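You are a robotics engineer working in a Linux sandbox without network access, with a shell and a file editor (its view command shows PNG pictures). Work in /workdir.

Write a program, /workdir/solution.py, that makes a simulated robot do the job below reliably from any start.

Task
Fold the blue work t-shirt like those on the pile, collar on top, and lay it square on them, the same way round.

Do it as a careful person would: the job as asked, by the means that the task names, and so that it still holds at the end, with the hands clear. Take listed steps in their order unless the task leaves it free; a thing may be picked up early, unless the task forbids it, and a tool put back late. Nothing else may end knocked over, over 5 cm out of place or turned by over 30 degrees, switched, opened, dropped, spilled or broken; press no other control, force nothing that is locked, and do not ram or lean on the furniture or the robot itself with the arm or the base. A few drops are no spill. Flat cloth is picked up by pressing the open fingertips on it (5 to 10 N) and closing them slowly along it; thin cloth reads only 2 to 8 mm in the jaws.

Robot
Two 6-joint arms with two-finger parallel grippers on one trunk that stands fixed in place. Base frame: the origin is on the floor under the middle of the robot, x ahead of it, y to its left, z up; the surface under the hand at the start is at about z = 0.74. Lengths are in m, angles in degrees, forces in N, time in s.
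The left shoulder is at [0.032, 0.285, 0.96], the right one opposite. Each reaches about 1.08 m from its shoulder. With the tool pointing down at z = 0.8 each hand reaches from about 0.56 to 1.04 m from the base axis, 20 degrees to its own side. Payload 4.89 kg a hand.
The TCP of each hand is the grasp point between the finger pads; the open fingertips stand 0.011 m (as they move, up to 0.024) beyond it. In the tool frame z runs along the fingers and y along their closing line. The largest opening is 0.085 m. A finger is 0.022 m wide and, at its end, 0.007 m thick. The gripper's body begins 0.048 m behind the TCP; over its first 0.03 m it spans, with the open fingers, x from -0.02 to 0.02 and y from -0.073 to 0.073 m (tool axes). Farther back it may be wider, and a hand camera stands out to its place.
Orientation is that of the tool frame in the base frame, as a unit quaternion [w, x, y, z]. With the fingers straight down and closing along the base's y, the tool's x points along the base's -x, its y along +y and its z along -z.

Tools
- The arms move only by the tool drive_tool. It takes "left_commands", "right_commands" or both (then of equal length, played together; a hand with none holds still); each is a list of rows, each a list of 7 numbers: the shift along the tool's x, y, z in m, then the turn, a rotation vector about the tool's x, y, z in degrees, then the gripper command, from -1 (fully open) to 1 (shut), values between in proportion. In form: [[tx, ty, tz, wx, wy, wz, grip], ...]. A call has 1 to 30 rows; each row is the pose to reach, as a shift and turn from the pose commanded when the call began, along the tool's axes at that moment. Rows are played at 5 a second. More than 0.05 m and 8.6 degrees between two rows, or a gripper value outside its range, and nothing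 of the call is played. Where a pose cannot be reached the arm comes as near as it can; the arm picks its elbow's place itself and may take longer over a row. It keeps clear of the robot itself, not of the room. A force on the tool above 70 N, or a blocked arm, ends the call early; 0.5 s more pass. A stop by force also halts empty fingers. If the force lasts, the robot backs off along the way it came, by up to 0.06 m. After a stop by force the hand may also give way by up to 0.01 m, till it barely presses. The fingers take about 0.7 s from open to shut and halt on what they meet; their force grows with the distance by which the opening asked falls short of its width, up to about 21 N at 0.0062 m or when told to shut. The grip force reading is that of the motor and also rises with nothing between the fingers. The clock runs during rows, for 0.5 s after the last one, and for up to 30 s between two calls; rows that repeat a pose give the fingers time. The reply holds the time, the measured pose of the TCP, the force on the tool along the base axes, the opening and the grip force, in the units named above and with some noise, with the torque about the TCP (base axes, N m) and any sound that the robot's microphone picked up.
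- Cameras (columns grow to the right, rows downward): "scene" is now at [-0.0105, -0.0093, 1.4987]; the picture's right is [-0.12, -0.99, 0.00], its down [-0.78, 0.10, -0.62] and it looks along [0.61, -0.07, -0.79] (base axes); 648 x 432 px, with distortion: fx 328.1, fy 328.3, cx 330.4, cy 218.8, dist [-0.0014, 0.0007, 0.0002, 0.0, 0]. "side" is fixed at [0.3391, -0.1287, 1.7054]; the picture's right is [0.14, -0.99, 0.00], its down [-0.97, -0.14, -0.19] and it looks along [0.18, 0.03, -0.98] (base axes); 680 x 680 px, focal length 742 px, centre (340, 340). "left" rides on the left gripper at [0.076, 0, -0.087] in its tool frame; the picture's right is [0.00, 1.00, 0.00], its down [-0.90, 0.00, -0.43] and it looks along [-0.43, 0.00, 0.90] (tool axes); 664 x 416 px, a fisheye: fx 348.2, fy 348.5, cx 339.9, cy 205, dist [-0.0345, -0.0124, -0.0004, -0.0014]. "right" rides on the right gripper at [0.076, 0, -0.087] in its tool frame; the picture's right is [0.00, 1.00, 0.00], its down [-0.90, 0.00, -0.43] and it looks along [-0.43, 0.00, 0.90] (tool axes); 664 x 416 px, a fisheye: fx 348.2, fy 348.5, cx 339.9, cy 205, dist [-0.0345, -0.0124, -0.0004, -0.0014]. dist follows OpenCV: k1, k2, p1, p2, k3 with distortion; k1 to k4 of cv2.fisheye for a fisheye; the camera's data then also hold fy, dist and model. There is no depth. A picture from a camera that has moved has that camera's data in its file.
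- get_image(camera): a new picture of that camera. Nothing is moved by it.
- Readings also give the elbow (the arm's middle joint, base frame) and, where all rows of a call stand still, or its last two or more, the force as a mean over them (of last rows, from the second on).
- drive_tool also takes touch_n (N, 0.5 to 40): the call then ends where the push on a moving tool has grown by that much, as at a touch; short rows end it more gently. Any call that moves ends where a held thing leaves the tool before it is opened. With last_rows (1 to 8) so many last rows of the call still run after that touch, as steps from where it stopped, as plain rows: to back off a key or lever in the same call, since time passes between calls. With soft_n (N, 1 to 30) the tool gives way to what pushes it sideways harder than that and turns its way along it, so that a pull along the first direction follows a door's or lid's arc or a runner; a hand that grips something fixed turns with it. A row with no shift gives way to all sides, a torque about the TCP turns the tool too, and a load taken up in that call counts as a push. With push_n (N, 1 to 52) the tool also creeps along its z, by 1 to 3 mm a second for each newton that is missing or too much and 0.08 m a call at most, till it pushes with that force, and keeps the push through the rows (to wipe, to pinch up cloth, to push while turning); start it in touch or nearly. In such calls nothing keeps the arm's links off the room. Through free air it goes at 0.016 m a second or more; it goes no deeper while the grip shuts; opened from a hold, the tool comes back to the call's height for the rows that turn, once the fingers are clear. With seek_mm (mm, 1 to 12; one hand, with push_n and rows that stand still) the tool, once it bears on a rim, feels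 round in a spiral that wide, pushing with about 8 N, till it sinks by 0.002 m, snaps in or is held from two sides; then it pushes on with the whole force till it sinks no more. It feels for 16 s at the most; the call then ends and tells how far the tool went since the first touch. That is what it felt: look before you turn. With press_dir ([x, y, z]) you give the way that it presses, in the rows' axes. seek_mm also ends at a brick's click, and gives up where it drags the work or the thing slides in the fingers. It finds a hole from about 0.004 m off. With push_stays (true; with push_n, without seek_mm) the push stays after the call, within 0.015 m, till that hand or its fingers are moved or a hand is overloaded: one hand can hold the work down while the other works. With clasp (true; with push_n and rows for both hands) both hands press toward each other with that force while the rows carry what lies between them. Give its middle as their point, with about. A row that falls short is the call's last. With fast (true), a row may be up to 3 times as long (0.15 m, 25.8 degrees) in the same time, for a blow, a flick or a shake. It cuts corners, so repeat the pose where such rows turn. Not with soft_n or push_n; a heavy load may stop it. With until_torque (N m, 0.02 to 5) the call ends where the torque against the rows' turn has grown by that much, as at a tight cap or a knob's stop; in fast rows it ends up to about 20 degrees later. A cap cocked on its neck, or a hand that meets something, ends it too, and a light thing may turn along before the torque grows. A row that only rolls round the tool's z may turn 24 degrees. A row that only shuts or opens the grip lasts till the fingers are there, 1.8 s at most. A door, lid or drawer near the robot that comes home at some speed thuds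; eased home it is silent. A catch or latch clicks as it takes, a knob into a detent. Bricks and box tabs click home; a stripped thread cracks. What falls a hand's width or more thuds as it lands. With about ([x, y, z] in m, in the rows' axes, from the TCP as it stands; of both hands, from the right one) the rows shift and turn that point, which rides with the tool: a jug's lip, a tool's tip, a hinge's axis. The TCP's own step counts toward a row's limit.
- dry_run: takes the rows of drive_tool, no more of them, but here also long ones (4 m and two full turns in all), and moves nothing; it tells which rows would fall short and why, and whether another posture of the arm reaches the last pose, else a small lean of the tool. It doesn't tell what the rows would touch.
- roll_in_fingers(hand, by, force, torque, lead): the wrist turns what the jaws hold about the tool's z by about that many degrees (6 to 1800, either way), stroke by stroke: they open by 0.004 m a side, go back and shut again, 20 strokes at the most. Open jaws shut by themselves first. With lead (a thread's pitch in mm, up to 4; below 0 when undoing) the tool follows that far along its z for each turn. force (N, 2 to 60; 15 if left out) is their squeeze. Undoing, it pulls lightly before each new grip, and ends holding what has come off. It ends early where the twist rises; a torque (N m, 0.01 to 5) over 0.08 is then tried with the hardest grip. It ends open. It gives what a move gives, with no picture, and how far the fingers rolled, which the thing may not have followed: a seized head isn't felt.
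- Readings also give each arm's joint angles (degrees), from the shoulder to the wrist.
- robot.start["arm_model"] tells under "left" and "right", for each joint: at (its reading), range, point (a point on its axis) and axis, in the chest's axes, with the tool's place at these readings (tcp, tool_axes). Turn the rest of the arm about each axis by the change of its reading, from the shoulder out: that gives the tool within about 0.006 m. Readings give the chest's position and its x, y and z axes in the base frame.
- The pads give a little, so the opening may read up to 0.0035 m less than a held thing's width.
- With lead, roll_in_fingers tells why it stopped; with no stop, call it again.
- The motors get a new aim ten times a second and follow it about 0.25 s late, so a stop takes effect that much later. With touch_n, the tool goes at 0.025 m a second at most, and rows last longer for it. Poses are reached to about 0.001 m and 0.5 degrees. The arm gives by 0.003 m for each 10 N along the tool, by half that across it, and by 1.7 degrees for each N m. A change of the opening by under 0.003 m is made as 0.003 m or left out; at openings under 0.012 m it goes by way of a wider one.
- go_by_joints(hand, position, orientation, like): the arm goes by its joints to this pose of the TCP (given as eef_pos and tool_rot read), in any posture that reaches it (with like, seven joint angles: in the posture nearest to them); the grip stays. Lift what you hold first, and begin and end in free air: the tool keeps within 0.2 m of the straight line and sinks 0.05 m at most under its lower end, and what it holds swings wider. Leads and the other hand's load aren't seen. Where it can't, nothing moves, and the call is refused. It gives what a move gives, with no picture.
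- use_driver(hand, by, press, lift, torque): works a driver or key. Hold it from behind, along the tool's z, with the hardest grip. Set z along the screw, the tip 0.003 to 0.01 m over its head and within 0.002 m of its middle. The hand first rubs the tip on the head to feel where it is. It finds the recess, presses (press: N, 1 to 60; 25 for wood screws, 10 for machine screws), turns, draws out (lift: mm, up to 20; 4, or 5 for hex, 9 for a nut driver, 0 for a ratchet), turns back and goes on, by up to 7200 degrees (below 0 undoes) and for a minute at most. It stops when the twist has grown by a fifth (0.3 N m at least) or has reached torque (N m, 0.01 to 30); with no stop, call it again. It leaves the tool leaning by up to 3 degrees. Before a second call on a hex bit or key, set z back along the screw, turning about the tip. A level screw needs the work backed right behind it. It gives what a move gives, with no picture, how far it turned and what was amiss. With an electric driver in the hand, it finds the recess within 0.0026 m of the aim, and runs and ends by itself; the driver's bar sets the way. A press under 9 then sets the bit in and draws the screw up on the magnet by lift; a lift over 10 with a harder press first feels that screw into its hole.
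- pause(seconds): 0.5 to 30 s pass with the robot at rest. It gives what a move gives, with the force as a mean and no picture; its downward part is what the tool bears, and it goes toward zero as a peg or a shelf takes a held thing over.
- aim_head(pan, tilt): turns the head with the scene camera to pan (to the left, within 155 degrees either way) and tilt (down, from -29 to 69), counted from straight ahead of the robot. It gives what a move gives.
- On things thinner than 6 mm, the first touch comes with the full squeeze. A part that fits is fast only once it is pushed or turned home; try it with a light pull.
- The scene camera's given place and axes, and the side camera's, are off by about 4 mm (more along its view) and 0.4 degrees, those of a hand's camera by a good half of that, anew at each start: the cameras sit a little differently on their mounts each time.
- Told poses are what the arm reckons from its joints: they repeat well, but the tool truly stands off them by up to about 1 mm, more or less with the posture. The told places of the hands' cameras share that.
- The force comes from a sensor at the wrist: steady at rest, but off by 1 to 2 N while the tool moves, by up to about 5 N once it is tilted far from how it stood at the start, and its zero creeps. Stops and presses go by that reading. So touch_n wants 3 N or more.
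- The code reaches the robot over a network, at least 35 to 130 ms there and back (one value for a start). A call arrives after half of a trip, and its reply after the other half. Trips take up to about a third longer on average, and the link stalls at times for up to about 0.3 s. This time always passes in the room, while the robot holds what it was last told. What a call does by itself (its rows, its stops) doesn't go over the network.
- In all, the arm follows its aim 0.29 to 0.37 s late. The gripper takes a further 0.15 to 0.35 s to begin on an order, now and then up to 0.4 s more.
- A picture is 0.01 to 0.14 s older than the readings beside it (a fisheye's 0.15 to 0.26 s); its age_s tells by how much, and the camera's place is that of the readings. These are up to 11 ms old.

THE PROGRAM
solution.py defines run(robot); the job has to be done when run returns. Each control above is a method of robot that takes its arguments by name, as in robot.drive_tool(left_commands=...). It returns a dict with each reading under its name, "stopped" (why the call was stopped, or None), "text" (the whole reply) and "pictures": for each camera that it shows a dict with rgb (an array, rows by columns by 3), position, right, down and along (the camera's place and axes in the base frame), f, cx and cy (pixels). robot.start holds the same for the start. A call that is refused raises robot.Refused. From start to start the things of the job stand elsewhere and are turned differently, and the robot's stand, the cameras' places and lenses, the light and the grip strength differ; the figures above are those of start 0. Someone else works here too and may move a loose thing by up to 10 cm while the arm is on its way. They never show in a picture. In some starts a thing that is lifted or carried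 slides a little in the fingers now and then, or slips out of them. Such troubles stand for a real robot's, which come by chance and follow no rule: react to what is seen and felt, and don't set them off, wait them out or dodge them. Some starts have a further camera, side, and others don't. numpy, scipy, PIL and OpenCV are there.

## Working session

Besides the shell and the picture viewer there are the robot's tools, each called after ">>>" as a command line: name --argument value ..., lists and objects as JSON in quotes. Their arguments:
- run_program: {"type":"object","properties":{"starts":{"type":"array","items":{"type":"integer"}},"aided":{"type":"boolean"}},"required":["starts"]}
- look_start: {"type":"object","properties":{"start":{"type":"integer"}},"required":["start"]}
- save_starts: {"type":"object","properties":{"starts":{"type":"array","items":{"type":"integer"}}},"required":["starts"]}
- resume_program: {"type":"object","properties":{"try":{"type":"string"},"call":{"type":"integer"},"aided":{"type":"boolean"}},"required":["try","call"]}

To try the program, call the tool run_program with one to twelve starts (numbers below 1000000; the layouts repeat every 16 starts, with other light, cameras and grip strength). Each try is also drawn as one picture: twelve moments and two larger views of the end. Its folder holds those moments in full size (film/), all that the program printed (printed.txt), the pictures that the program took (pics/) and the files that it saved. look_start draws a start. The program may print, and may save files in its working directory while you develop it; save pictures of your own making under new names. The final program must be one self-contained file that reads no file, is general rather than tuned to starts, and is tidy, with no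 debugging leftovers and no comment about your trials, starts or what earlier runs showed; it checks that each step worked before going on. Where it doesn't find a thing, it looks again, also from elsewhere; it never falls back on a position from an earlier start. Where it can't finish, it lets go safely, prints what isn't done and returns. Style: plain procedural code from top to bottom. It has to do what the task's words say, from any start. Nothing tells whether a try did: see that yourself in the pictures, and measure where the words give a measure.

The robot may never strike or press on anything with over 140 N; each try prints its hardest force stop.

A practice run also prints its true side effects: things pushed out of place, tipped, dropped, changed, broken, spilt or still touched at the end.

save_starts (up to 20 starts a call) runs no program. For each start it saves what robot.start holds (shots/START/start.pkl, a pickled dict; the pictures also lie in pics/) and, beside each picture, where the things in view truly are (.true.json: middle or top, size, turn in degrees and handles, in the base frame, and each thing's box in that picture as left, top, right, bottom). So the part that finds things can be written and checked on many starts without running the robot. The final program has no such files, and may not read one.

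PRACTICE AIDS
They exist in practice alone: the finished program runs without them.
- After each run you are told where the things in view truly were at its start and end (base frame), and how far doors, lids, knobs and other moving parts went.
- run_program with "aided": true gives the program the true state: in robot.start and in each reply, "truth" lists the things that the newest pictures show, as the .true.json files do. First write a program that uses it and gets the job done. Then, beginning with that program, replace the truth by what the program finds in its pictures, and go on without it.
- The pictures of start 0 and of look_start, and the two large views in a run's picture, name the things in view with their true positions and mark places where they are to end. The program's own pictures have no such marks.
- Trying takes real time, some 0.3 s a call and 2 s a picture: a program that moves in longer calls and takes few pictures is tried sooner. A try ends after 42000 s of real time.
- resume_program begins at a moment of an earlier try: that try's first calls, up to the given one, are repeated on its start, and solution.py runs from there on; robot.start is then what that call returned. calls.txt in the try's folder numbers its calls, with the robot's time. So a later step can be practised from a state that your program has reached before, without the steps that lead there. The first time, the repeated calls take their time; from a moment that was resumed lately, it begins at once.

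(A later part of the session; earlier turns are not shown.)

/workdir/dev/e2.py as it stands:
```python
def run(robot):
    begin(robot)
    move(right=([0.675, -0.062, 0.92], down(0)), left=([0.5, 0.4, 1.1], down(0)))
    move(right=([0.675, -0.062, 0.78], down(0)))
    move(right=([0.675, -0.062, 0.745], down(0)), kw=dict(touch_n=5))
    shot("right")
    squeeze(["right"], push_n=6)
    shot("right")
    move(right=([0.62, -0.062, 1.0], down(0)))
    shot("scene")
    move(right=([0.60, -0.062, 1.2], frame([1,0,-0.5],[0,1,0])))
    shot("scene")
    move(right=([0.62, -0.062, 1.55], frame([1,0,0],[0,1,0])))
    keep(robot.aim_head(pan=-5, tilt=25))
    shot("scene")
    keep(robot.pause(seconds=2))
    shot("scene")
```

```bash
cd /workdir/sim; cat bot.py rig.py ex.py e2.py r2.py
```

```text
"""Stand-in robot with my own cloth; runs solution.py closed loop."""
import pickle, sys, os, copy, time, json, glob, inspect, numpy as np, cv2
sys.path.insert(0,'/workdir/sim')
from scipy.spatial.transform import Rotation, Slerp
from rig import *
PILES={0:(0.542,-0.512,-89),1:(0.465,-0.241,-71),2:(0.532,-0.461,-87),3:(0.775,-0.39,-92),4:(0.81,-0.41,-75),5:(0.538,-0.479,-95),6:(0.538,-0.295,-103),7:(0.562,-0.878,-107),8:(0.42,-0.468,-83),9:(0.607,-0.564,-104),10:(0.64,-0.262,-100),11:(0.626,-0.464,-73),12:(0.745,-0.48,-82),13:(0.592,-0.432,-77),14:(0.727,-0.581,-73),15:(0.574,-0.375,-77)}
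HEAPS=[(0.54,-0.075),(0.53,0.131),(0.553,0.116),(0.806,0.199),(0.699,0.151),(0.486,0.077),(0.563,0.177),(0.563,-0.425),(0.531,0.072),(0.567,-0.054),(0.629,0.141),(0.591,0.018),(0.705,0.064),(0.548,-0.001),(0.704,-0.127),(0.524,0.122)]
BENCH=[(.26,.74),(.20,.93),(.25,.84),(.55,.94),(.50,.89),(.21,.78),(.26,.8),(.31,.40),(.21,.80),(.36,.74),(.30,.94),(.31,.83),(.40,.79),(.25,.80),(.40,.69),(.25,.8)]
class Refused(Exception): pass
def load(path='/workdir/solution.py'):
    G={}; exec(compile(open(path).read(),'<solution>','exec'),G); return G
def params(seed):
    g=np.random.default_rng(seed+1000); lu=lambda a,b:float(np.exp(g.uniform(np.log(a),np.log(b))))
    return dict(stretch=lu(400,700),shear=lu(10,120),bend=lu(3e-6,2e-5),mu=g.uniform(0.5,0.9),mu_self=g.uniform(0.4,0.9),drag=g.uniform(1.5,3.5))
def heap(seed):
    f=f'/tmp/heap{seed}.npy'
    if not os.path.exists(f):
        g=np.random.default_rng(seed); r=Rig(bend=2e-5,mu_self=0.9); c=r.c; c.flat([0,0,g.uniform(0,360)],g.random()<0.5)
        r.pinch({'left':(c.point((g.uniform(-.2,.2),g.uniform(0.08,0.6))),0)}); r.go(left=[0,0,1.5],speed=0.5); r.wait(1)
        r.go(left=[*g.uniform(-.06,.06,2),0.82],speed=0.5); r.release(wait=2); np.save(f,c.X-[*(c.X.min(0)+c.X.max(0))[:2]/2,0])
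    return np.load(f)
class Bot:
    Refused=Refused
    def __init__(s,G,seed,**par):
        s.G=G; s.seed=seed; k=s.k=seed%16; s.rng=np.random.default_rng(seed); s.par={**params(seed),**par}; s.c=c=Cloth(**s.par)
        s.start=pickle.load(open(f'/workdir/shots/{k}/start.pkl','rb')); s.pile=np.array(PILES[k])+[0,0,90]; s.home=s.pile.copy(); c.pile(s.pile)
        s.bench={'front':BENCH[k][0],'back':BENCH[k][0]+0.79,'left':BENCH[k][1],'right':s.pile[1]-0.47}; c.e['PAR'][8:10]=BENCH[k]
        c.X[:]=heap(seed)+[*HEAPS[k],0]; c.advance(200)
        s.t=0; s.P={}; s.w={h:0.085 for h in H}; s.grips={}; s.w0={}; s.F={h:np.zeros(3) for h in H}; s.calls=0; s.film=[]; s.warn=[]
        for h in H:
            w,x,y,z=s.start[h+'_tool_rot']; s.P[h]=(np.array(s.start[h+'_eef_pos']),Rotation.from_quat([x,y,z,w]).as_matrix())
        s.aim=dict(s.P); s.want=dict(s.w); s.slip=0
        s.cams=copy.deepcopy(s.start['pictures']); s.gaze=s.start['head pan, tilt']; s.err={n:(s.rng.normal(0,0.002,3)*q,Rotation.from_rotvec(s.rng.normal(0,0.25,3)*q,degrees=True).as_matrix()) for n,q in(('scene',1),('side',1),('left',.55),('right',.55))}
        s.restart()
    def restart(s): s.start={**s.start,**s.reply({n:s.get_image(n)['pictures'][n] for n in('scene','left','right')})}
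    def truth(s):
        p=lambda *uv:s.c.point(uv).round(3).tolist()
        return [{'name':'blue','centre':[*HEAPS[s.k],0.78],'own_corners':[p(-.22,.64),p(.22,.64),p(-.345,.19),p(.345,.19)],'neck':p(0,.025),'top_z':round(float(s.c.X[:,2].max()),3)},{'name':'folded','centre':s.pile[:2].tolist(),'yaw':s.pile[2]-90}]
    def reply(s,pics={},stopped=None):
        r={'stopped':stopped,'time_s':s.t,'text':'','pictures':pics,'truth':s.truth() if pics else []}
        for h,(p,R) in s.P.items():
            x,y,z,w=Rotation.from_matrix(R).as_quat()
            r.update({h+'_eef_pos':p.copy(),h+'_tool_rot':[w,x,y,z],h+'_grip_width':round(max(s.w[h],0.004 if s.grips.get(h) else 0),4),h+'_wrist_force':s.F[h].round(1).tolist()})
        return r
    def tip(s,h): p,R=s.P[h]; return p+R[:,2]*s.G['fingertip'](s.w[h])
    def floor(s,xy):
        a=np.radians(s.pile[2]); d=xy[:2]-s.pile[:2]
        return 0.779 if abs(d@[np.cos(a),np.sin(a)])<0.186 and abs(d@[-np.sin(a),np.cos(a)])<0.143 else T
    def sync(s): s.c.set_pins([(k,w) for h in s.grips for k,w,*_ in s.grips[h]])
    def tick(s):
        for h in H:
            (p,R),(pa,Ra)=s.P[h],s.aim[h]; q=0.33; old=s.tip(h)
            if np.abs(pa-p).max()+np.abs(Ra-R).max()>1e-6:
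                s.P[h]=(p+(pa-p)*q,R@Rotation.from_rotvec(Rotation.from_matrix(R.T@Ra).as_rotvec()*q).as_matrix())
            dw=np.clip(s.want[h]-s.w[h],-0.004,0.004); tip=s.tip(h); R=s.P[h][1]; fl=s.floor(tip); low=tip[2]-0.011*abs(R[2,0])-fl
            if dw<-1e-4 and h not in s.grips and low<0.005 and s.want[h]<s.w[h]-0.003:
                yaw=s.G['yaw_of'](R); a=np.radians(yaw); Y=R.T@np.array([[np.cos(a),-np.sin(a),0],[np.sin(a),np.cos(a),0],[0,0,1]]); base=np.array([*tip[:2],fl])
                s.grips[h]=[(k,w,Y@l[0]+R.T@(base-tip),Y@l[1]+R.T@(base-tip)) for k,w,l in grab(s.c,base,yaw,s.w[h])]; s.w0[h]=s.w[h]; s.sync()
            if h in s.grips and dw>1e-4 and s.w[h]>0.008 and (low>0.003 or s.w[h]>=s.w0[h]-0.002 or s.want[h]-s.w[h]<0.0045): del s.grips[h]; s.sync()
            if s.grips.get(h) and tip[2]>T+0.1 and s.rng.random()<s.slip*0.04: s.grips[h]=[]; s.sync(); s.warn.append(f'slip {h} {s.t:.0f}')
            s.w[h]+=dw; tip=s.tip(h)
            if tip[2]<0.765:
                a=np.radians(s.pile[2]); ax,ay=np.array([np.cos(a),np.sin(a)]),np.array([-np.sin(a),np.cos(a)])
                f=np.array([tip[:2]+R[:2,1]*g*(s.w[h]/2+0.004) for g in(-1,1)])-s.pile[:2]; u,v=f@ax,f@ay; pen=0.154-np.abs(v)
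                if (np.abs(u)<0.186).all() and pen.max()>0:
                    if pen.max()>0.03: s.warn.append(f'{h} hit the pile {s.t:.0f}')
                    else:
                        sg=-np.sign(v[0]); shift=ay*sg*pen.max(); turn=np.degrees((pen[1]-pen[0])*sg/(u[1]-u[0]+1e-9))*(abs(u[1]-u[0])>0.05)*0.3*(pen.min()>-0.01)
                        on=s.c.X[:,2]>0.777; on&=np.linalg.norm(s.c.X[:,:2]-s.pile[:2],axis=1)<0.28
                        if on.mean()>0.8: b=np.radians(turn); s.c.X[:,:2]=(s.c.X[:,:2]-s.pile[:2])@np.array([[np.cos(b),np.sin(b)],[-np.sin(b),np.cos(b)]])+s.pile[:2]+shift
                        s.pile=s.pile+[*shift,turn]; s.c.pile(s.pile)
        goal=[]
        for h in s.grips:
            q=np.clip(1-s.w[h]/s.w0[h],0,1); tip=s.tip(h); goal+=[tip+s.P[h][1]@(a+(b-a)*q) for _,_,a,b in s.grips[h]]
        goal=np.array(goal).reshape(-1,3)
        if len(goal): goal[:,2]=np.maximum(goal[:,2],[s.floor(g)+0.0013 for g in goal])
        f=s.c.advance(10,goal); i=0; s.F={h:np.zeros(3) for h in H}
        for h in s.grips: s.F[h]=f[i:i+len(s.grips[h])].sum(0).astype(float); i+=len(s.grips[h])
        s.t+=0.04
    def idle(s,t):
        for _ in range(int(round(t/0.04))): s.tick()
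    def drive_tool(s,left_commands=None,right_commands=None,fast=False,touch_n=None,**k):
        cm={h:c for h,c in (('left',left_commands),('right',right_commands)) if c}; G=s.G
        assert len({len(c) for c in cm.values()})==1
        n=len(next(iter(cm.values()))); assert 1<=n<=30
        P0=dict(s.aim); lim=3 if fast else 1; F0=dict(s.F); why=None; s.idle(0.12)
        for i in range(n):
            legs={}; dur=0.2
            for h,c in cm.items():
                p0,R0=P0[h]; p=p0+R0@np.array(c[i][:3]); R=R0@Rotation.from_rotvec(c[i][3:6],degrees=True).as_matrix()
                spin=Rotation.from_matrix(s.aim[h][1].T@R).as_rotvec(); d=np.linalg.norm(p-s.aim[h][0]); a=np.degrees(np.linalg.norm(spin))
                if d>0.05*lim+1e-3 or a>8.6*lim+0.2: raise Refused(f'row {i} {h} {d:.3f} {a:.1f}')
                legs[h]=(*s.aim[h],p,spin); s.want[h]=(1-c[i][6])/2*0.085; po=G['posture'](h,p,R)
                if touch_n: dur=max(dur,d/0.025)
                if d<0.012 and abs(s.want[h]-s.w[h])>0.004: dur=max(dur,0.2+abs(s.want[h]-s.w[h])/0.1)
                if po['span']>0.817 or po['span']<0.15 or abs(po['roll'])>178: s.warn.append(f"reach {h} {p.round(3)} {po['span']:.3f} {po['roll']:.0f} {s.where()}")
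            m=int(round(dur/0.04))
            for q in np.arange(1,m+1)/m:
                for h,(p0,R0,p,spin) in legs.items(): s.aim[h]=(p0+(p-p0)*q,R0@Rotation.from_rotvec(spin*q).as_matrix())
                s.tick()
                if touch_n and any(-(s.F[h]-F0[h])@G['unit'](l[2]-l[0])>touch_n*0.7 for h,l in legs.items()): why='touch'; break
            cl=G['gap'](*(G['beads'](G['limbs'](h,*s.aim[h],s.w[h])) for h in H))
            if cl<0.003: s.warn.append(f'clearance {cl:.3f} {s.aim["left"][0].round(2)} {s.aim["right"][0].round(2)} {s.where()}')
            if why: break
        s.idle(0.6); s.calls+=1
        for h in H: s.P[h]=s.aim[h]
        return s.reply(stopped=why)
    def where(s): return '>'.join(f.function for f in inspect.stack(0)[::-1] if f.filename=='<solution>')
    def aim_head(s,pan,tilt): s.gaze=(pan,tilt); s.idle(1.2); return s.reply()
    def pause(s,seconds): s.idle(seconds); return s.reply()
    def get_image(s,camera):
        G=s.G; told=dict(s.cams[camera])
        if camera=='scene':
            pan,tilt=np.radians(s.gaze); al=np.array([np.cos(pan)*np.cos(tilt),np.sin(pan)*np.cos(tilt),-np.sin(tilt)]); ri=np.array([np.sin(pan),-np.cos(pan),0])
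            told.update(along=al,right=ri,down=np.cross(al,ri))
        elif camera in s.P:
            p,R=s.P[camera]; told.update(position=p+R@[0.076,0,-0.087],right=R@[0,1,0],down=R@[-0.903,0,-0.43],along=R@[-0.43,0,0.903])
        c=dict(told); dp,dR=s.err[camera]; c['position']=np.array(c['position'])+dp
        for a in('right','down','along'): c[a]=dR@c[a]
        Hh,W=c['rgb'].shape[:2]
        if ('rays',camera) not in s.cams: s.cams['rays',camera]=G['rays']({**c,'right':[1,0,0],'down':[0,1,0],'along':[0,0,1]},*np.meshgrid(np.arange(W,dtype=float),np.arange(Hh,dtype=float))).astype('f4')
        d=s.cams['rays',camera]@np.array([c['right'],c['down'],c['along']],'f4'); o=c['position']; dz=np.minimum(d[...,2],-1e-3)
        hit=lambda z:(o[0]+(z-o[2])/dz*d[...,0],o[1]+(z-o[2])/dz*d[...,1])
        im=np.zeros((Hh,W,3),'u1'); im[:]=(90,90,85); x,y=hit(T); b=s.bench; on=(x>b['front'])&(x<b['back'])&(y<b['left'])&(y>b['right'])
        im[on]=(150,145,115); zb=np.where(on,dz/(T-0.002-o[2]),0).astype('f4'); a=np.radians(s.pile[2])
        for z in (0.745,0.76,0.775):
            x,y=hit(z); x=x-s.pile[0]; y=y-s.pile[1]; u,v=x*np.cos(a)+y*np.sin(a),y*np.cos(a)-x*np.sin(a)
            m=(u>-0.186)&(np.abs(v)<0.143); m[m]=u[m]<0.186-np.interp(np.abs(v[m]),*PATTERN[:6].T)
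            im[m]=TEX[((0.186-u[m])*1000).astype(int),(350-v[m]*1000).astype(int)] if z>0.77 else BLUE; zb[m]=dz[m]/(z-o[2])
        u,v,_=G['project'](c,s.c.X); rel=s.c.X-o; s.c.draw(im,u,v,np.where(rel@c['along']>0.25*np.linalg.norm(rel,axis=1),1/np.linalg.norm(rel,axis=1),0),zb)
        told['rgb']=im; s.idle(0.2)
        return s.reply({camera:told})
    def snap(s,label,centre=None,size=1.0,px=330,kind='top'):
        s.film.append((s.c.view((s.c.X.min(0)+s.c.X.max(0))[:2 if kind=='top' else 3]/2 if centre is None else np.array(centre),size,px,kind),f'{s.seed} {label} {s.t:.0f}'))
def hook(G,name,before=None,after=None):
    f=G[name]
    def g(*a,**k):
        if before: before(*a)
        r=f(*a,**k)
        if after: after(r,*a)
        return r
    G[name]=g
def batch(fn,seeds,cols=6,path='/workdir/v/m0.png'):
    import multiprocessing as mp
    cv2.setNumThreads(1)
    with mp.get_context('fork').Pool(2) as pool: out=pool.map(fn,seeds,1)
    ims=[];lab=[]
    for film,text in out:
        print(text); film=film[:cols] if cols>0 else film
        if cols>0 and film: film=film+[(film[0][0]*0,'')]*(cols-len(film))
        ims+=[f[0] for f in film]; lab+=[f[1] for f in film]
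    if ims: sheet(ims,abs(cols),path,lab)
    return out
def prepare(seed,**par):
    os.makedirs(f'/tmp/s{seed}',exist_ok=True); os.chdir(f'/tmp/s{seed}'); os.system('rm -f *')
    G=load(); b=Bot(G,seed,**par); S=G['S']; G['save']=G['topview']=G['watch']=lambda *a,**k:None
    def survey(): S['pile']=b.pile.copy(); S['bench']=dict(b.bench); return b.c.X.mean(0)[:2].astype(float)
    G['survey']=survey
    return G,b,S
def score(b,pile=None):
    """size and edge errors of the folded shirt against the pile (cm), fill of its box, height"""
    c=b.c; pile=b.pile if pile is None else pile; a=np.radians(pile[2]); d=c.X[:,:2]-pile[:2]; u,v=d@[np.cos(a),np.sin(a)],d@[-np.sin(a),np.cos(a)]
    im=c.view(pile[:2],0.6,300,bg=(0,0,0)); o=c.e['OUT'][:90000].reshape(300,300,4); m=o[...,3]!=0; box=cv2.minAreaRect(np.argwhere(m).astype('f4'))
    n=c.point((0,0.025))[:2]-pile[:2]
    return f"far {100*(u.max()-.186):+.1f} near {100*(-u.min()-.186):+.1f} left {100*(v.max()-.143):+.1f} right {100*(-v.min()-.143):+.1f} neck {100*(n@[-np.sin(a),np.cos(a)]):+.1f} fill {m.sum()/np.prod(box[1]):.2f} front {(o[...,3]<0).sum()/m.sum():.2f} top {100*(c.X[:,2].max()-0.779):.1f}"
"""Two bare pinching points, without arms."""
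import numpy as np
from cloth import *
H=('left','right')
class Rig:
    def __init__(s,**k): s.c=Cloth(**k); s.grips={}; s.pos={}; s.yaw={}; s.t=0
    def sync(s): s.c.set_pins([(k,w) for h in s.grips for k,w,_ in s.grips[h]])
    def goals(s,pos,yaw,squeeze={}):
        out=[]
        for h in s.grips:
            a=np.radians(yaw[h]); R=np.array([[np.cos(a),-np.sin(a),0],[np.sin(a),np.cos(a),0],[0,0,1]])
            out+=[pos[h]+R@(l[0]+(l[1]-l[0])*squeeze.get(h,1)) for _,_,l in s.grips[h]]
        return np.array(out)
    def pinch(s,targets,width=0.04,floor=T):
        for h,(xy,yaw) in targets.items():
            s.grips[h]=grab(s.c,np.array([*xy[:2],floor]),yaw,width); s.pos[h]=np.array([*xy[:2],floor]); s.yaw[h]=yaw
        s.sync()
        for q in np.linspace(0,1,16)[1:]: s.c.advance(10,s.goals(s.pos,s.yaw,{h:q for h in targets}))
        s.t+=0.6
    def release(s,*hands,wait=0.6):
        for h in hands or H: s.grips.pop(h,None)
        s.sync(); s.wait(wait)
    def wait(s,t):
        f=None
        for _ in range(int(t/0.04)): f=s.c.advance(10,s.goals(s.pos,s.yaw))
        s.t+=t; return f
    def go(s,speed=0.22,yaw={},until=None,**to):
        p0,y0=dict(s.pos),dict(s.yaw); n=max([1]+[int(np.linalg.norm(np.array(to[h])-p0[h])/speed/0.04) for h in to]+[int(abs(yaw[h]-y0[h])/1.7) for h in yaw])
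        for q in np.arange(1,n+1)/n:
            for h in to: s.pos[h]=p0[h]+(np.array(to[h])-p0[h])*q
            for h in yaw: s.yaw[h]=y0[h]+(yaw[h]-y0[h])*q
            f=s.c.advance(10,s.goals(s.pos,s.yaw)); s.t+=0.04
            if until and abs(f[:len(next(iter(s.grips.values()))),1].sum())>until: break
        return f
def grab(c,p,yaw,width):
    """the vertices between the two fingertips: (triangle, weights, (offset when open, offset when shut))"""
    a=np.radians(yaw); x,y=np.array([np.cos(a),np.sin(a)]),np.array([-np.sin(a),np.cos(a)]); out=[]
    if not any(-0.008<(w@c.X[c.tris[k]])[2]-p[2]<0.04 for sy in(-0.4,0,0.4) for sx in(-0.006,0.006) for k,w in c.under(p[:2]+x*sx+y*sy*width)): return out
    d=c.X-p; u,v,z=d[:,:2]@x,d[:,:2]@y,d[:,2]; far=np.maximum(np.abs(u)/0.017,np.abs(v)/(width/2+0.006))+9*((z>0.045)|(z<-0.008))
    for i in np.flatnonzero(far<=max(1,np.sort(far)[1] if np.sort(far)[1]<1.5 else far.min())):
        k,j=np.argwhere(c.tris==i)[0]; zz=max(z[i],0.0012)
        out.append((k,np.eye(3)[j],(np.array([u[i],v[i],z[i]]),np.array([u[i],np.clip(v[i]*0.2,-0.005,0.005)+np.sign(v[i])*(max(abs(v[i])-width/2,0)+min(zz,0.006)*0.7),zz+max(0,width/2-abs(v[i]))*0.85]))))
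    return out
from bot import *
class Ex(Rig):
    """shirt top at x=0.64 looking toward -x; plan(across,down)"""
    def __init__(s,seed,face,**par):
        s.par={**params(seed),**par}; super().__init__(**s.par); s.seed=seed; s.c.flat([0.64,0,180],face); s.film=[]; s.pile=np.array([0.45,-1.0,0]); s.c.pile(s.pile); s.rng=np.random.default_rng(seed)
    def snap(s,l,kind='top',size=0.75,centre=None):
        c=s.c; s.film.append((c.view((c.X.min(0)+c.X.max(0))[:2 if kind=='top' else 3]/2 if centre is None else centre,size,280,kind),f"{s.seed} {l}"+(f" b{s.par['bend']*1e6:.0f} s{s.par['shear']:.0f}" if not s.film else '')))
    def take(s,a,b,yaws=(0,0),width=0.04,floor=T):
        n=lambda:s.rng.normal(0,0.003,2); s.pinch({'left':(np.array(a)+n(),yaws[0]),'right':(np.array(b)+n(),yaws[1])},width,floor)
    def arc(s,a,b,h,end=0.012,stretch=0.01,floor=T):
        A,B=s.pos['left'].copy(),s.pos['right'].copy(); u=(A-B)/np.linalg.norm(A-B)*stretch/2
        for q,z in ((0.12,0.55),(0.3,0.9),(0.5,1),(0.75,0.8),(0.92,0.45),(1,0)):
            s.go(left=[*(A[:2]+(np.array(a)-A[:2])*q+u[:2]*(q<1)),floor+end+h*z],right=[*(B[:2]+(np.array(b)-B[:2])*q-u[:2]*(q<1)),floor+end+h*z],speed=0.15)
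        s.wait(0.3); s.release()
    def line(s,mid,z,span,ang=90,speed=0.2):
        d=np.array([np.cos(np.radians(ang)),np.sin(np.radians(ang))])*span/2; s.go(left=[*(mid+d),z],right=[*(mid-d),z],speed=speed)
    def span(s): return np.linalg.norm(s.pos['left']-s.pos['right'])
    def done(s):
        s.wait(1); s.snap('end',size=0.55,centre=s.pile[:2]); return s.film,f'{s.seed} {score(s)}'
P=lambda a,d:np.array([0.64-d,a])
def sleeves_in(r):
    r.take(P(0.295,0.225),P(-0.295,0.225),(90-37,90+37)); r.arc(P(0.14,0.225),P(-0.14,0.225),0.05,stretch=0)
def sides(r):
    for s in (1,-1):
        r.take(P(s*0.2,0.08),P(s*0.205,0.622),(90,90)); r.arc(P(s*0.085,0.08),P(s*0.08,0.622),0.05)
def hem(r):
    r.take(P(0.115,0.625),P(-0.115,0.625),(0,0)); r.arc(P(0.115,0.125),P(-0.115,0.125),0.14)
from ex import *
def side(r,s,mode):
    if mode==0:    # sleeve tip and hem corner together
        r.take(P(s*0.325,0.192),P(s*0.205,0.622),(0,0)); r.arc(P(-s*0.035,0.192),P(s*0.083,0.622),0.1,stretch=0)
    else:          # sleeve in first, then shoulder and hem corner
        r.pinch({'left':(P(s*0.325,0.192),90)}); p=r.pos['left']
        for a,z in ((0.28,0.05),(0.2,0.08),(0.15,0.04),(0.135,0.015)): r.go(left=[*P(s*a,0.2),T+z])
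        r.release()
        r.take(P(s*0.195,0.08),P(s*0.205,0.622),(0,0) if mode==1 else (90,90)); r.arc(P(s*0.088,0.08),P(s*0.08,0.622),0.05)
def chest(r,yaw=0):
    r.take(P(0.108,0.05),P(-0.108,0.05),(yaw,yaw)); sp=r.span()+0.005
    for d,z in ((0.2,0.16),(0.372,0.29),(0.42,0.29)): r.line(P(0,d),T+z,sp)
    r.snap('up','front',0.55)
    for d,z in ((0.55,0.17),(0.66,0.05),(0.694,0.015)): r.line(P(0,d),T+z,sp)
    r.release()
def drag(r,up=0.07):
    X=r.c.X; x1=X[:,0].max(); y0=np.percentile(X[:,1],1); r.pile=np.array([x1-0.186,y0-0.143-0.06,180]); r.c.pile(r.pile)
    r.take([x1-0.02,y0+0.015],[x1-0.26,y0+0.015],(0,0)); sp=r.span()+0.005; x=x1-0.14
    for y,z in ((y0,0.04),(y0-0.04,up),(r.pile[1]-0.08,up),(r.pile[1]-0.135,0.055)): r.line(np.array([x,y]),T+z,sp,0)
    r.release()
def E(seed):
    r=Ex(seed,False); mode=seed%3; side(r,1,mode); side(r,-1,mode); r.snap(f'sides {mode}'); chest(r,90*(seed//3%2)); r.snap('chest',size=0.55); drag(r); r.snap('end','side',0.55); return r.done()
batch(E,list(range(6)),-5)
from bot import *
def one(seed):
    G,b,S=prepare(seed); t0=time.time()
    def spread():
        fit=np.array([max(b.bench['front']+0.3,0.7),min(b.bench['left']-0.05,0.48),-90.]); b.c.flat(fit); b.c.still=0
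        G['look_along'](fit,{"left": [-0.06, 0.28], "right": [-0.08, 0.8]},0.085); return fit
    G['spread_out']=spread; n=[0]
    def carried(*a):
        n[0]+=1
        if n[0] in (2,): b.snap('carry',kind='top')
        if n[0] in (4,): b.snap('carry',kind='front',size=0.6); b.snap('carry',kind='side',size=0.6)
    hook(G,'carry',after=carried); hook(G,'inspect_strip',before=lambda *a:(b.idle(1),b.snap('strip',size=0.8),b.c.X.__imul__([1,1,-1]),b.snap('below',size=0.8),b.c.X.__imul__([1,1,-1])))
    G['run'](b); b.snap('end',b.pile[:2],0.6); return b.film,f'{seed} t={b.t:.0f} real={time.time()-t0:.0f} {score(b)} {b.warn[:2]}'
batch(one,[0,1,5,6,11,13])
```

```bash
cd /workdir; cat laid.py; ls runs | tail -20; ls runs/013_start2 | head -60; python3 laid.py 013 1 2 13 0
```

```text
import sys,glob,cv2,numpy as np,os
run=sys.argv[1]; ks=sys.argv[2:]
rows=[]
for k in ks:
    ims=[]
    for f in sorted(glob.glob(f'runs/{run}_start{k}/d*.png'))[:6]:
        im=cv2.imread(f)[30:380,110:520]; im=cv2.resize(im,None,fx=0.8,fy=0.8,interpolation=cv2.INTER_AREA)
        im=np.clip(im.astype(float)*1.35,0,255).astype('u1')
        cv2.putText(im,k+' '+os.path.basename(f)[:-4],(5,18),0,0.6,(0,0,255),2); ims.append(im)
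    while len(ims)<6: ims.append(ims[0]*0)
    rows.append(np.hstack(ims))
cv2.imwrite('v/m0.png',np.vstack(rows))
011_start5
011_start6
011_start8
011_start9
012_start12
012_start14
012_start3
012_start4
013_start0
013_start1
013_start11
013_start13
013_start14
013_start2
013_start3
013_start5
013_start6
013_start7
013_start8
013_start9
calls.txt
d001_tip.png
d002_blunt.png
d003_rough.png
d004_rough.png
d005_nocollar.png
d006_blunt.png
d007_head_trouble.png
d008_side_trouble.png
film
film.png
log.txt
p001_scene.pkl
p002_left.pkl
p003_right.pkl
p004_scene.pkl
p005_scene.pkl
p006_right.pkl
p007_scene.pkl
p008_left.pkl
p009_left.pkl
p010_scene.pkl
p011_scene.pkl
p012_right.pkl
p013_scene.pkl
p014_scene.pkl
p015_left.pkl
p016_scene.pkl
p017_scene.pkl
p018_right.pkl
p019_scene.pkl
p020_left.pkl
p021_right.pkl
p022_left.pkl
p023_right.pkl
p024_scene.pkl
p025_left.pkl
p026_right.pkl
p027_left.pkl
p028_right.pkl
p029_scene.pkl
p030_left.pkl
p031_right.pkl
p032_scene.pkl
p033_left.pkl
p034_left.pkl
p035_scene.pkl
p036_scene.pkl
p037_right.pkl
p038_scene.pkl
p039_scene.pkl
p040_right.pkl
p041_scene.pkl
pics
printed.txt
solution.py
```

View /workdir/v/m0.png

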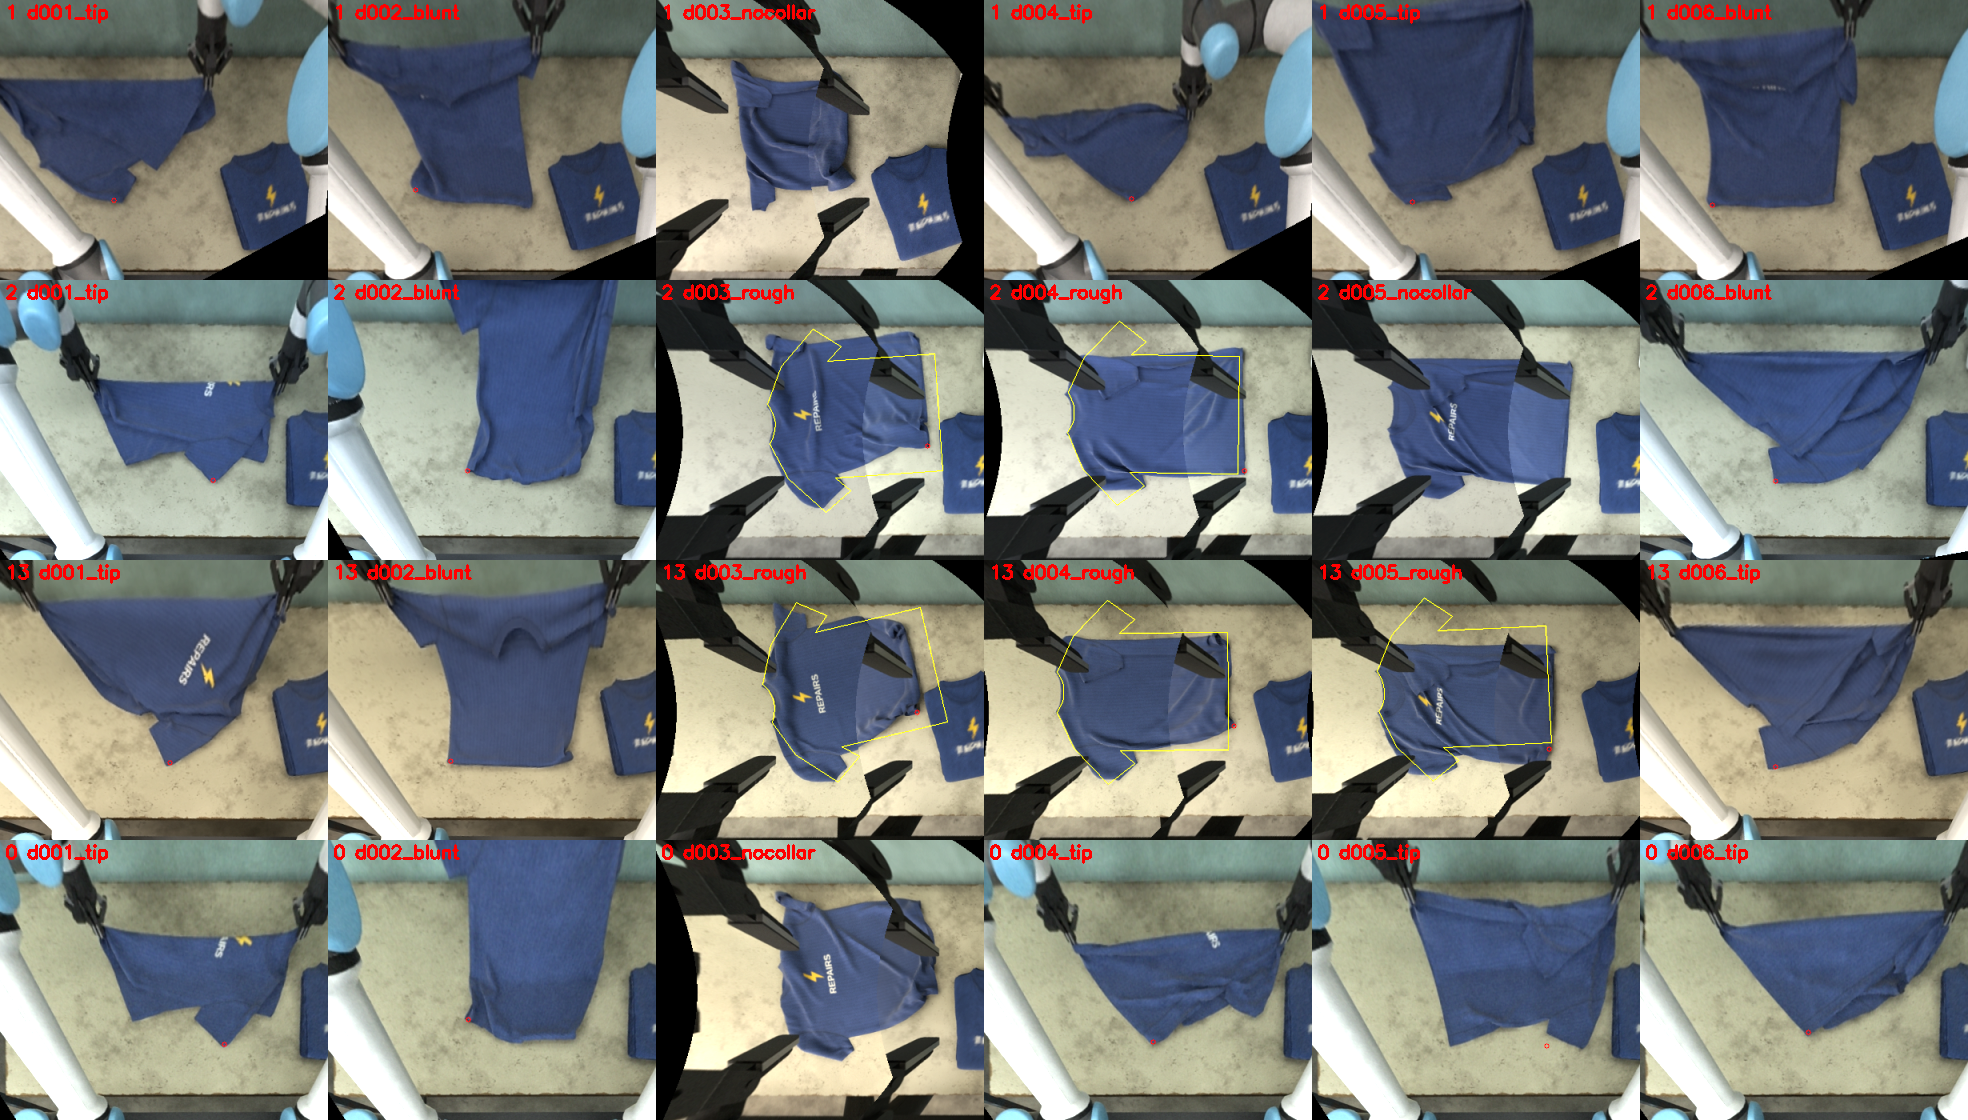

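```bash
cd /workdir; grep -n "pic \|side \|collars\|truth" runs/013_start2/log.txt | sed -n 40,70p | cut -c1-260; ls runs/013_start2/pics | grep png | sed -n 20,40p; sed -n 60,100p runs/013_start2/calls.txt | cut -c1-150
```

```text
93:   pic 20 left
94:   truth right [[0.609, -0.263, 0.742], [0.99, -0.212, 0.755], [0.94, 0.298, 0.77], [0.385, 0.166, 0.741]] [0.668, 0.287, 0.742] 0.8 0.783
95:   pic 21 right
96:collars [(2.7, [0.668, 0.335, -86.124]), (1.5, [0.679, 0.33, -90.841])] [0.695, 0.393, -90.0]
97:side [0.668, 0.335, -86.124] [0.668, 0.335, -78.882] faults [-0.07, 0.003, 0.018] sleeve True face True
99:   truth left [[0.609, -0.263, 0.742], [0.99, -0.212, 0.755], [0.94, 0.298, 0.77], [0.385, 0.166, 0.741]] [0.668, 0.287, 0.742] 0.8 0.783
100:   pic 22 left
101:   truth right [[0.609, -0.263, 0.742], [0.99, -0.212, 0.755], [0.94, 0.298, 0.77], [0.385, 0.166, 0.741]] [0.668, 0.287, 0.742] 0.8 0.783
102:   pic 23 right
111:   truth scene [[0.523, -0.296, 1.372], [0.546, -0.292, 0.964], [0.581, 0.195, 0.811], [0.506, 0.231, 1.244]] [0.504, 0.319, 1.161] 0.13 1.389
112:   pic 24 scene
117:   truth left [[0.918, -0.211, 0.749], [0.517, -0.213, 0.742], [0.49, 0.292, 0.741], [0.776, 0.317, 0.751]] [0.705, 0.432, 0.742] 0.83 0.769
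118:   pic 25 left
119:   truth right [[0.918, -0.211, 0.749], [0.517, -0.213, 0.742], [0.49, 0.292, 0.741], [0.776, 0.317, 0.751]] [0.705, 0.432, 0.742] 0.83 0.769
120:   pic 26 right
121:collars [(3.7, [0.711, 0.444, -90.829])] [0.695, 0.419, -90.0]
122:side [0.711, 0.444, -90.829] [0.711, 0.444, -90.5] faults [0.031, 0.01, 0.001] sleeve False face False
124:   truth left [[0.918, -0.211, 0.749], [0.517, -0.213, 0.742], [0.49, 0.292, 0.741], [0.776, 0.317, 0.751]] [0.705, 0.432, 0.742] 0.83 0.769
125:   pic 27 left
126:   truth right [[0.918, -0.211, 0.749], [0.517, -0.213, 0.742], [0.49, 0.292, 0.741], [0.776, 0.317, 0.751]] [0.705, 0.432, 0.742] 0.83 0.769
127:   pic 28 right
136:   truth scene [[0.512, -0.266, 0.944], [0.513, -0.306, 1.344], [0.494, 0.236, 1.225], [0.578, 0.233, 0.846]] [0.518, 0.352, 1.194] 0.14 1.385
137:   pic 29 scene
142:   truth left [[0.47, -0.183, 0.742], [0.861, -0.217, 0.744], [0.743, 0.317, 0.761], [0.427, 0.321, 0.741]] [0.728, 0.454, 0.742] 0.84 0.77
143:   pic 30 left
144:   truth right [[0.47, -0.183, 0.742], [0.861, -0.217, 0.744], [0.743, 0.317, 0.761], [0.427, 0.321, 0.741]] [0.728, 0.454, 0.742] 0.84 0.77
145:   pic 31 right
146:collars [] [0.695, 0.432, -90.0]
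148:   truth scene [[0.47, -0.183, 0.742], [0.861, -0.217, 0.744], [0.743, 0.317, 0.761], [0.427, 0.321, 0.741]] [0.728, 0.454, 0.742] 0.84 0.77
149:   pic 32 scene
151:   truth left [[0.47, -0.183, 0.742], [0.861, -0.217, 0.744], [0.743, 0.317, 0.761], [0.427, 0.321, 0.741]] [0.728, 0.454, 0.742] 0.84 0.77
064_scene.png
071_left.png
072_right.png
074_left.png
075_right.png
083_scene.png
088_left.png
089_right.png
092_left.png
093_right.png
100_scene.png
105_left.png
106_right.png
109_scene.png
111_left.png
113_left.png
119_scene.png
122_scene.png
124_right.png
132_scene.png
135_scene.png
60 93.2 s drive_tool
61 93.3 s get_image
62 93.4 s get_image
63 97.9 s drive_tool
64 98.0 s get_image
65 98.1 s get_image
66 99.8 s drive_tool
67 101.5 s drive_tool
68 104.5 s drive_tool
69 107.2 s drive_tool
70 108.1 s drive_tool
71 108.1 s get_image
72 113.5 s drive_tool
73 116.3 s drive_tool
74 120.2 s drive_tool
75 120.2 s get_image
76 120.3 s get_image
77 124.8 s drive_tool
78 124.9 s get_image
79 125.0 s get_image
80 126.7 s drive_tool
81 128.7 s drive_tool
82 131.7 s drive_tool
83 134.1 s drive_tool
84 134.9 s drive_tool
85 135.0 s get_image
86 139.6 s drive_tool
87 141.7 s drive_tool
88 145.5 s drive_tool
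89 145.5 s get_image
90 145.6 s get_image
91 148.1 s drive_tool
92 149.3 s aim_head
93 149.3 s get_image
94 151.8 s drive_tool
95 151.8 s get_image
96 154.6 s drive_tool
97 154.7 s get_image
98 156.4 s drive_tool
99 158.1 s drive_tool
100 162.0 s drive_tool
```

```bash
cd /workdir; python3 mont.py 2 800 runs/013_start2/pics/074_left.png runs/013_start2/pics/075_right.png runs/013_start2/pics/071_left.png runs/013_start2/pics/083_scene.png 2>&1 | tail -2; ls runs/013_start2/pics | grep png | tr '\n' ' '; cat mont.py
```

```text
000_left.png 000_right.png 000_scene.png 000_side.png 003_scene.png 005_scene.png 006_right.png 008_scene.png 010_left.png 012_left.png 020_scene.png 023_scene.png 025_right.png 034_scene.png 037_scene.png 040_left.png 049_scene.png 052_scene.png 056_right.png 064_scene.png 071_left.png 072_right.png 074_left.png 075_right.png 083_scene.png 088_left.png 089_right.png 092_left.png 093_right.png 100_scene.png 105_left.png 106_right.png 109_scene.png 111_left.png 113_left.png 119_scene.png 122_scene.png 124_right.png 132_scene.png 135_scene.png 138_right.png 143_scene.png 144_side.png import sys,glob,cv2,numpy as np,os
def mont(files,out,cols=3,w=640):
    ims=[]
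    for f in files:
        im=cv2.imread(f); s=w/im.shape[1]; im=cv2.resize(im,None,fx=s,fy=s,interpolation=cv2.INTER_AREA if s<1 else cv2.INTER_CUBIC)
        cv2.putText(im,os.path.basename(f)[:-4],(5,18),0,0.6,(0,0,255),2); ims.append(im)
    rows=[]
    for a in range(0,len(ims),cols):
        r=ims[a:a+cols]; h=max(i.shape[0] for i in r)
        row=np.zeros((h,w*cols,3),'u1')
        for k,i in enumerate(r): row[:i.shape[0],k*w:k*w+i.shape[1]]=i[:,:w]
        rows.append(row)
    cv2.imwrite(out,np.vstack(rows))
if __name__=='__main__':
    cols=int(sys.argv[1]); w=int(sys.argv[2]); mont(sys.argv[3:],'v/m0.png',cols,w)
```

```bash
cd /workdir; P=runs/013_start2/pics; python3 mont.py 2 760 $P/088_left.png $P/089_right.png $P/083_scene.png $P/100_scene.png
```

```text
(no output)
```

View /workdir/v/m0.png

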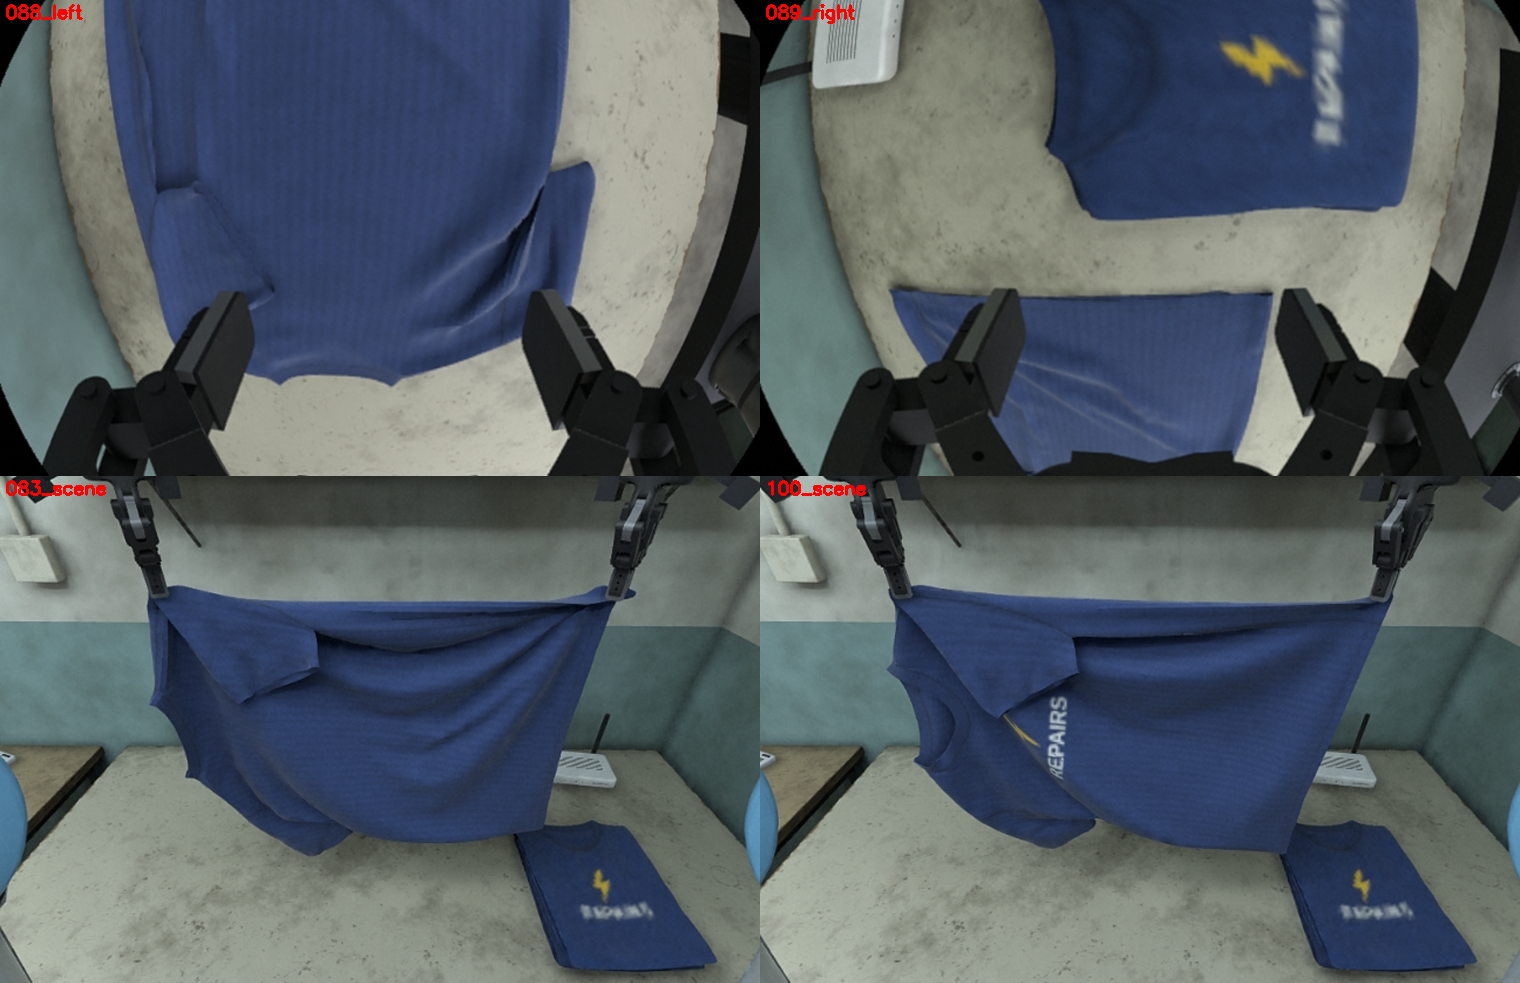

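```bash
cd /workdir; grep -l "tuck_under" dev/*.py old/* 2>/dev/null; grep -n -A26 "^def tuck_under" dev/e7.py dev/lib.py old/* | head -60; grep -l "tuck" runs/*/log.txt runs/*/solution.py | head -20
```

```text
old/fold.py
old/fold.py:37:def tuck_under(ends, outward):
old/fold.py-38-    """Pinch both ends of a fold line, lift it till the side hangs free and lay it back over that side."""
old/fold.py-39-    line = unit(ends["left"] - ends["right"])
old/fold.py-40-    goals = {h: (ends[h], grasp_pose(h, ends[h], bearing(line), 0)) for h in HANDS}
old/fold.py-41-    if any(R is None for _, R in goals.values()):
old/fold.py-42-        raise Trouble("a fold line is out of reach")
old/fold.py-43-    if not pinch(goals, S["tuck_width"]):
old/fold.py-44-        return False
old/fold.py-45-    taut = (LENGTH - 0.05 - np.linalg.norm(ends["left"] - ends["right"])) / 2
old/fold.py-46-
old/fold.py-47-    def held(h, out, up, stretch):
old/fold.py-48-        p = touching(ends[h] + outward * out + line * OUT[h] * stretch, goals[h][1], 0.0, up)
old/fold.py-49-        return p, (leaned(h, p, goals[h][1]) if up > 0.05 else goals[h][1])
old/fold.py-50-
old/fold.py-51-    move({h: [held(h, -0.03, 0.04, taut), held(h, -0.23, 0.24, taut)] for h in HANDS}, rest=2)
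old/fold.py-52-    both = all(holds(h) for h in HANDS)
old/fold.py-53-    move({h: [held(h, -0.035, 0.04, taut), held(h, -0.012, 0.012, taut - 0.004), held(h, -0.01, 0.005, taut - 0.006)] for h in HANDS}, step=0.035)
old/fold.py-54-    wipe = S["wipe"]
old/fold.py-55-    play({h: [(touching(ends[h] + outward * out + line * OUT[h] * (taut - 0.006), R, w, up), R, w)
old/fold.py-56-              for out, up, w in [(-0.01, 0.005, 0.03)] + [(-0.01 + wipe * s, 0.007, 0.03) for s in (0.5, 1)] * (wipe > 0) + [(-0.01 + wipe, 0.04, 0.03)]]
old/fold.py-57-          for h, (_, R) in goals.items()})
old/fold.py-58-    return both
old/fold.py-59-
old/fold.py-60-
old/fold.py-61-def fold_sides(fit):
old/fold.py-62-    """Tuck the far side under and then the near one; returns the fit of the strip."""
old/fold.py-63-    half = FOLDED_WIDTH / 2
runs/011_start0/log.txt
runs/011_start1/log.txt
runs/011_start11/log.txt
runs/011_start13/log.txt
runs/011_start14/log.txt
runs/011_start15/log.txt
runs/011_start2/log.txt
runs/011_start3/log.txt
runs/011_start5/log.txt
runs/011_start6/log.txt
runs/011_start8/log.txt
runs/011_start9/log.txt
runs/011_start0/solution.py
runs/011_start1/solution.py
runs/011_start11/solution.py
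runs/011_start13/solution.py
runs/011_start14/solution.py
runs/011_start15/solution.py
runs/011_start2/solution.py
runs/011_start3/solution.py
```

```bash
cd /workdir; for k in 0 1 2 3 5 6 8 9 11 13 14 15; do echo $k $(ls runs/011_start$k | grep '^d0' | tr '\n' ' '); done; grep -h "tuck" runs/011_start{0,1,2}/log.txt | cut -c1-200 | head
```

```text
0 d001_laid.png d002_laid.png d003_laid.png d004_flat.png d005_half.png d006_strip.png d007_trouble.png
1 d001_laid.png d002_laid.png d003_laid.png d004_laid.png d005_trouble.png
2 d001_laid.png d002_laid.png d003_laid.png d004_laid.png d005_trouble.png
3 d001_laid.png d002_laid.png d003_laid.png d004_laid.png d005_trouble.png
5 d001_laid.png d002_laid.png d003_laid.png d004_laid.png d005_flat.png d006_half.png d007_trouble.png
6 d001_laid.png d002_laid.png d003_laid.png d004_laid.png d005_trouble.png
8 d001_laid.png d002_laid.png d003_laid.png d004_laid.png d005_trouble.png
9 d001_laid.png d002_laid.png d003_laid.png d004_laid.png d005_trouble.png
11 d001_laid.png d002_laid.png d003_laid.png d004_laid.png d005_trouble.png
13 d001_laid.png d002_laid.png d003_laid.png d004_laid.png d005_trouble.png
14 d001_laid.png d002_laid.png d003_laid.png d004_laid.png d005_trouble.png
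15 d001_laid.png d002_laid.png d003_laid.png d004_laid.png d005_trouble.png
variant 0 {'shake': 0, 'tuck_width': 0.04, 'wipe': 0, 'final': (0.04, 0.016, 0.047, 0)}
variant 1 {'shake': 1, 'tuck_width': 0.04, 'wipe': 0, 'final': (0.06, 0.026, 0.055, 0)}
variant 2 {'shake': 0, 'tuck_width': 0.03, 'wipe': 0, 'final': (0.05, 0.03, 0.06, 40)}
```

```bash
cd /workdir; python3 mont.py 3 620 runs/011_start0/d004_flat.png runs/011_start0/d005_half.png runs/011_start0/d006_strip.png runs/011_start5/d005_flat.png runs/011_start5/d006_half.png runs/011_start5/d007_trouble.png
```

```text
(no output)
```

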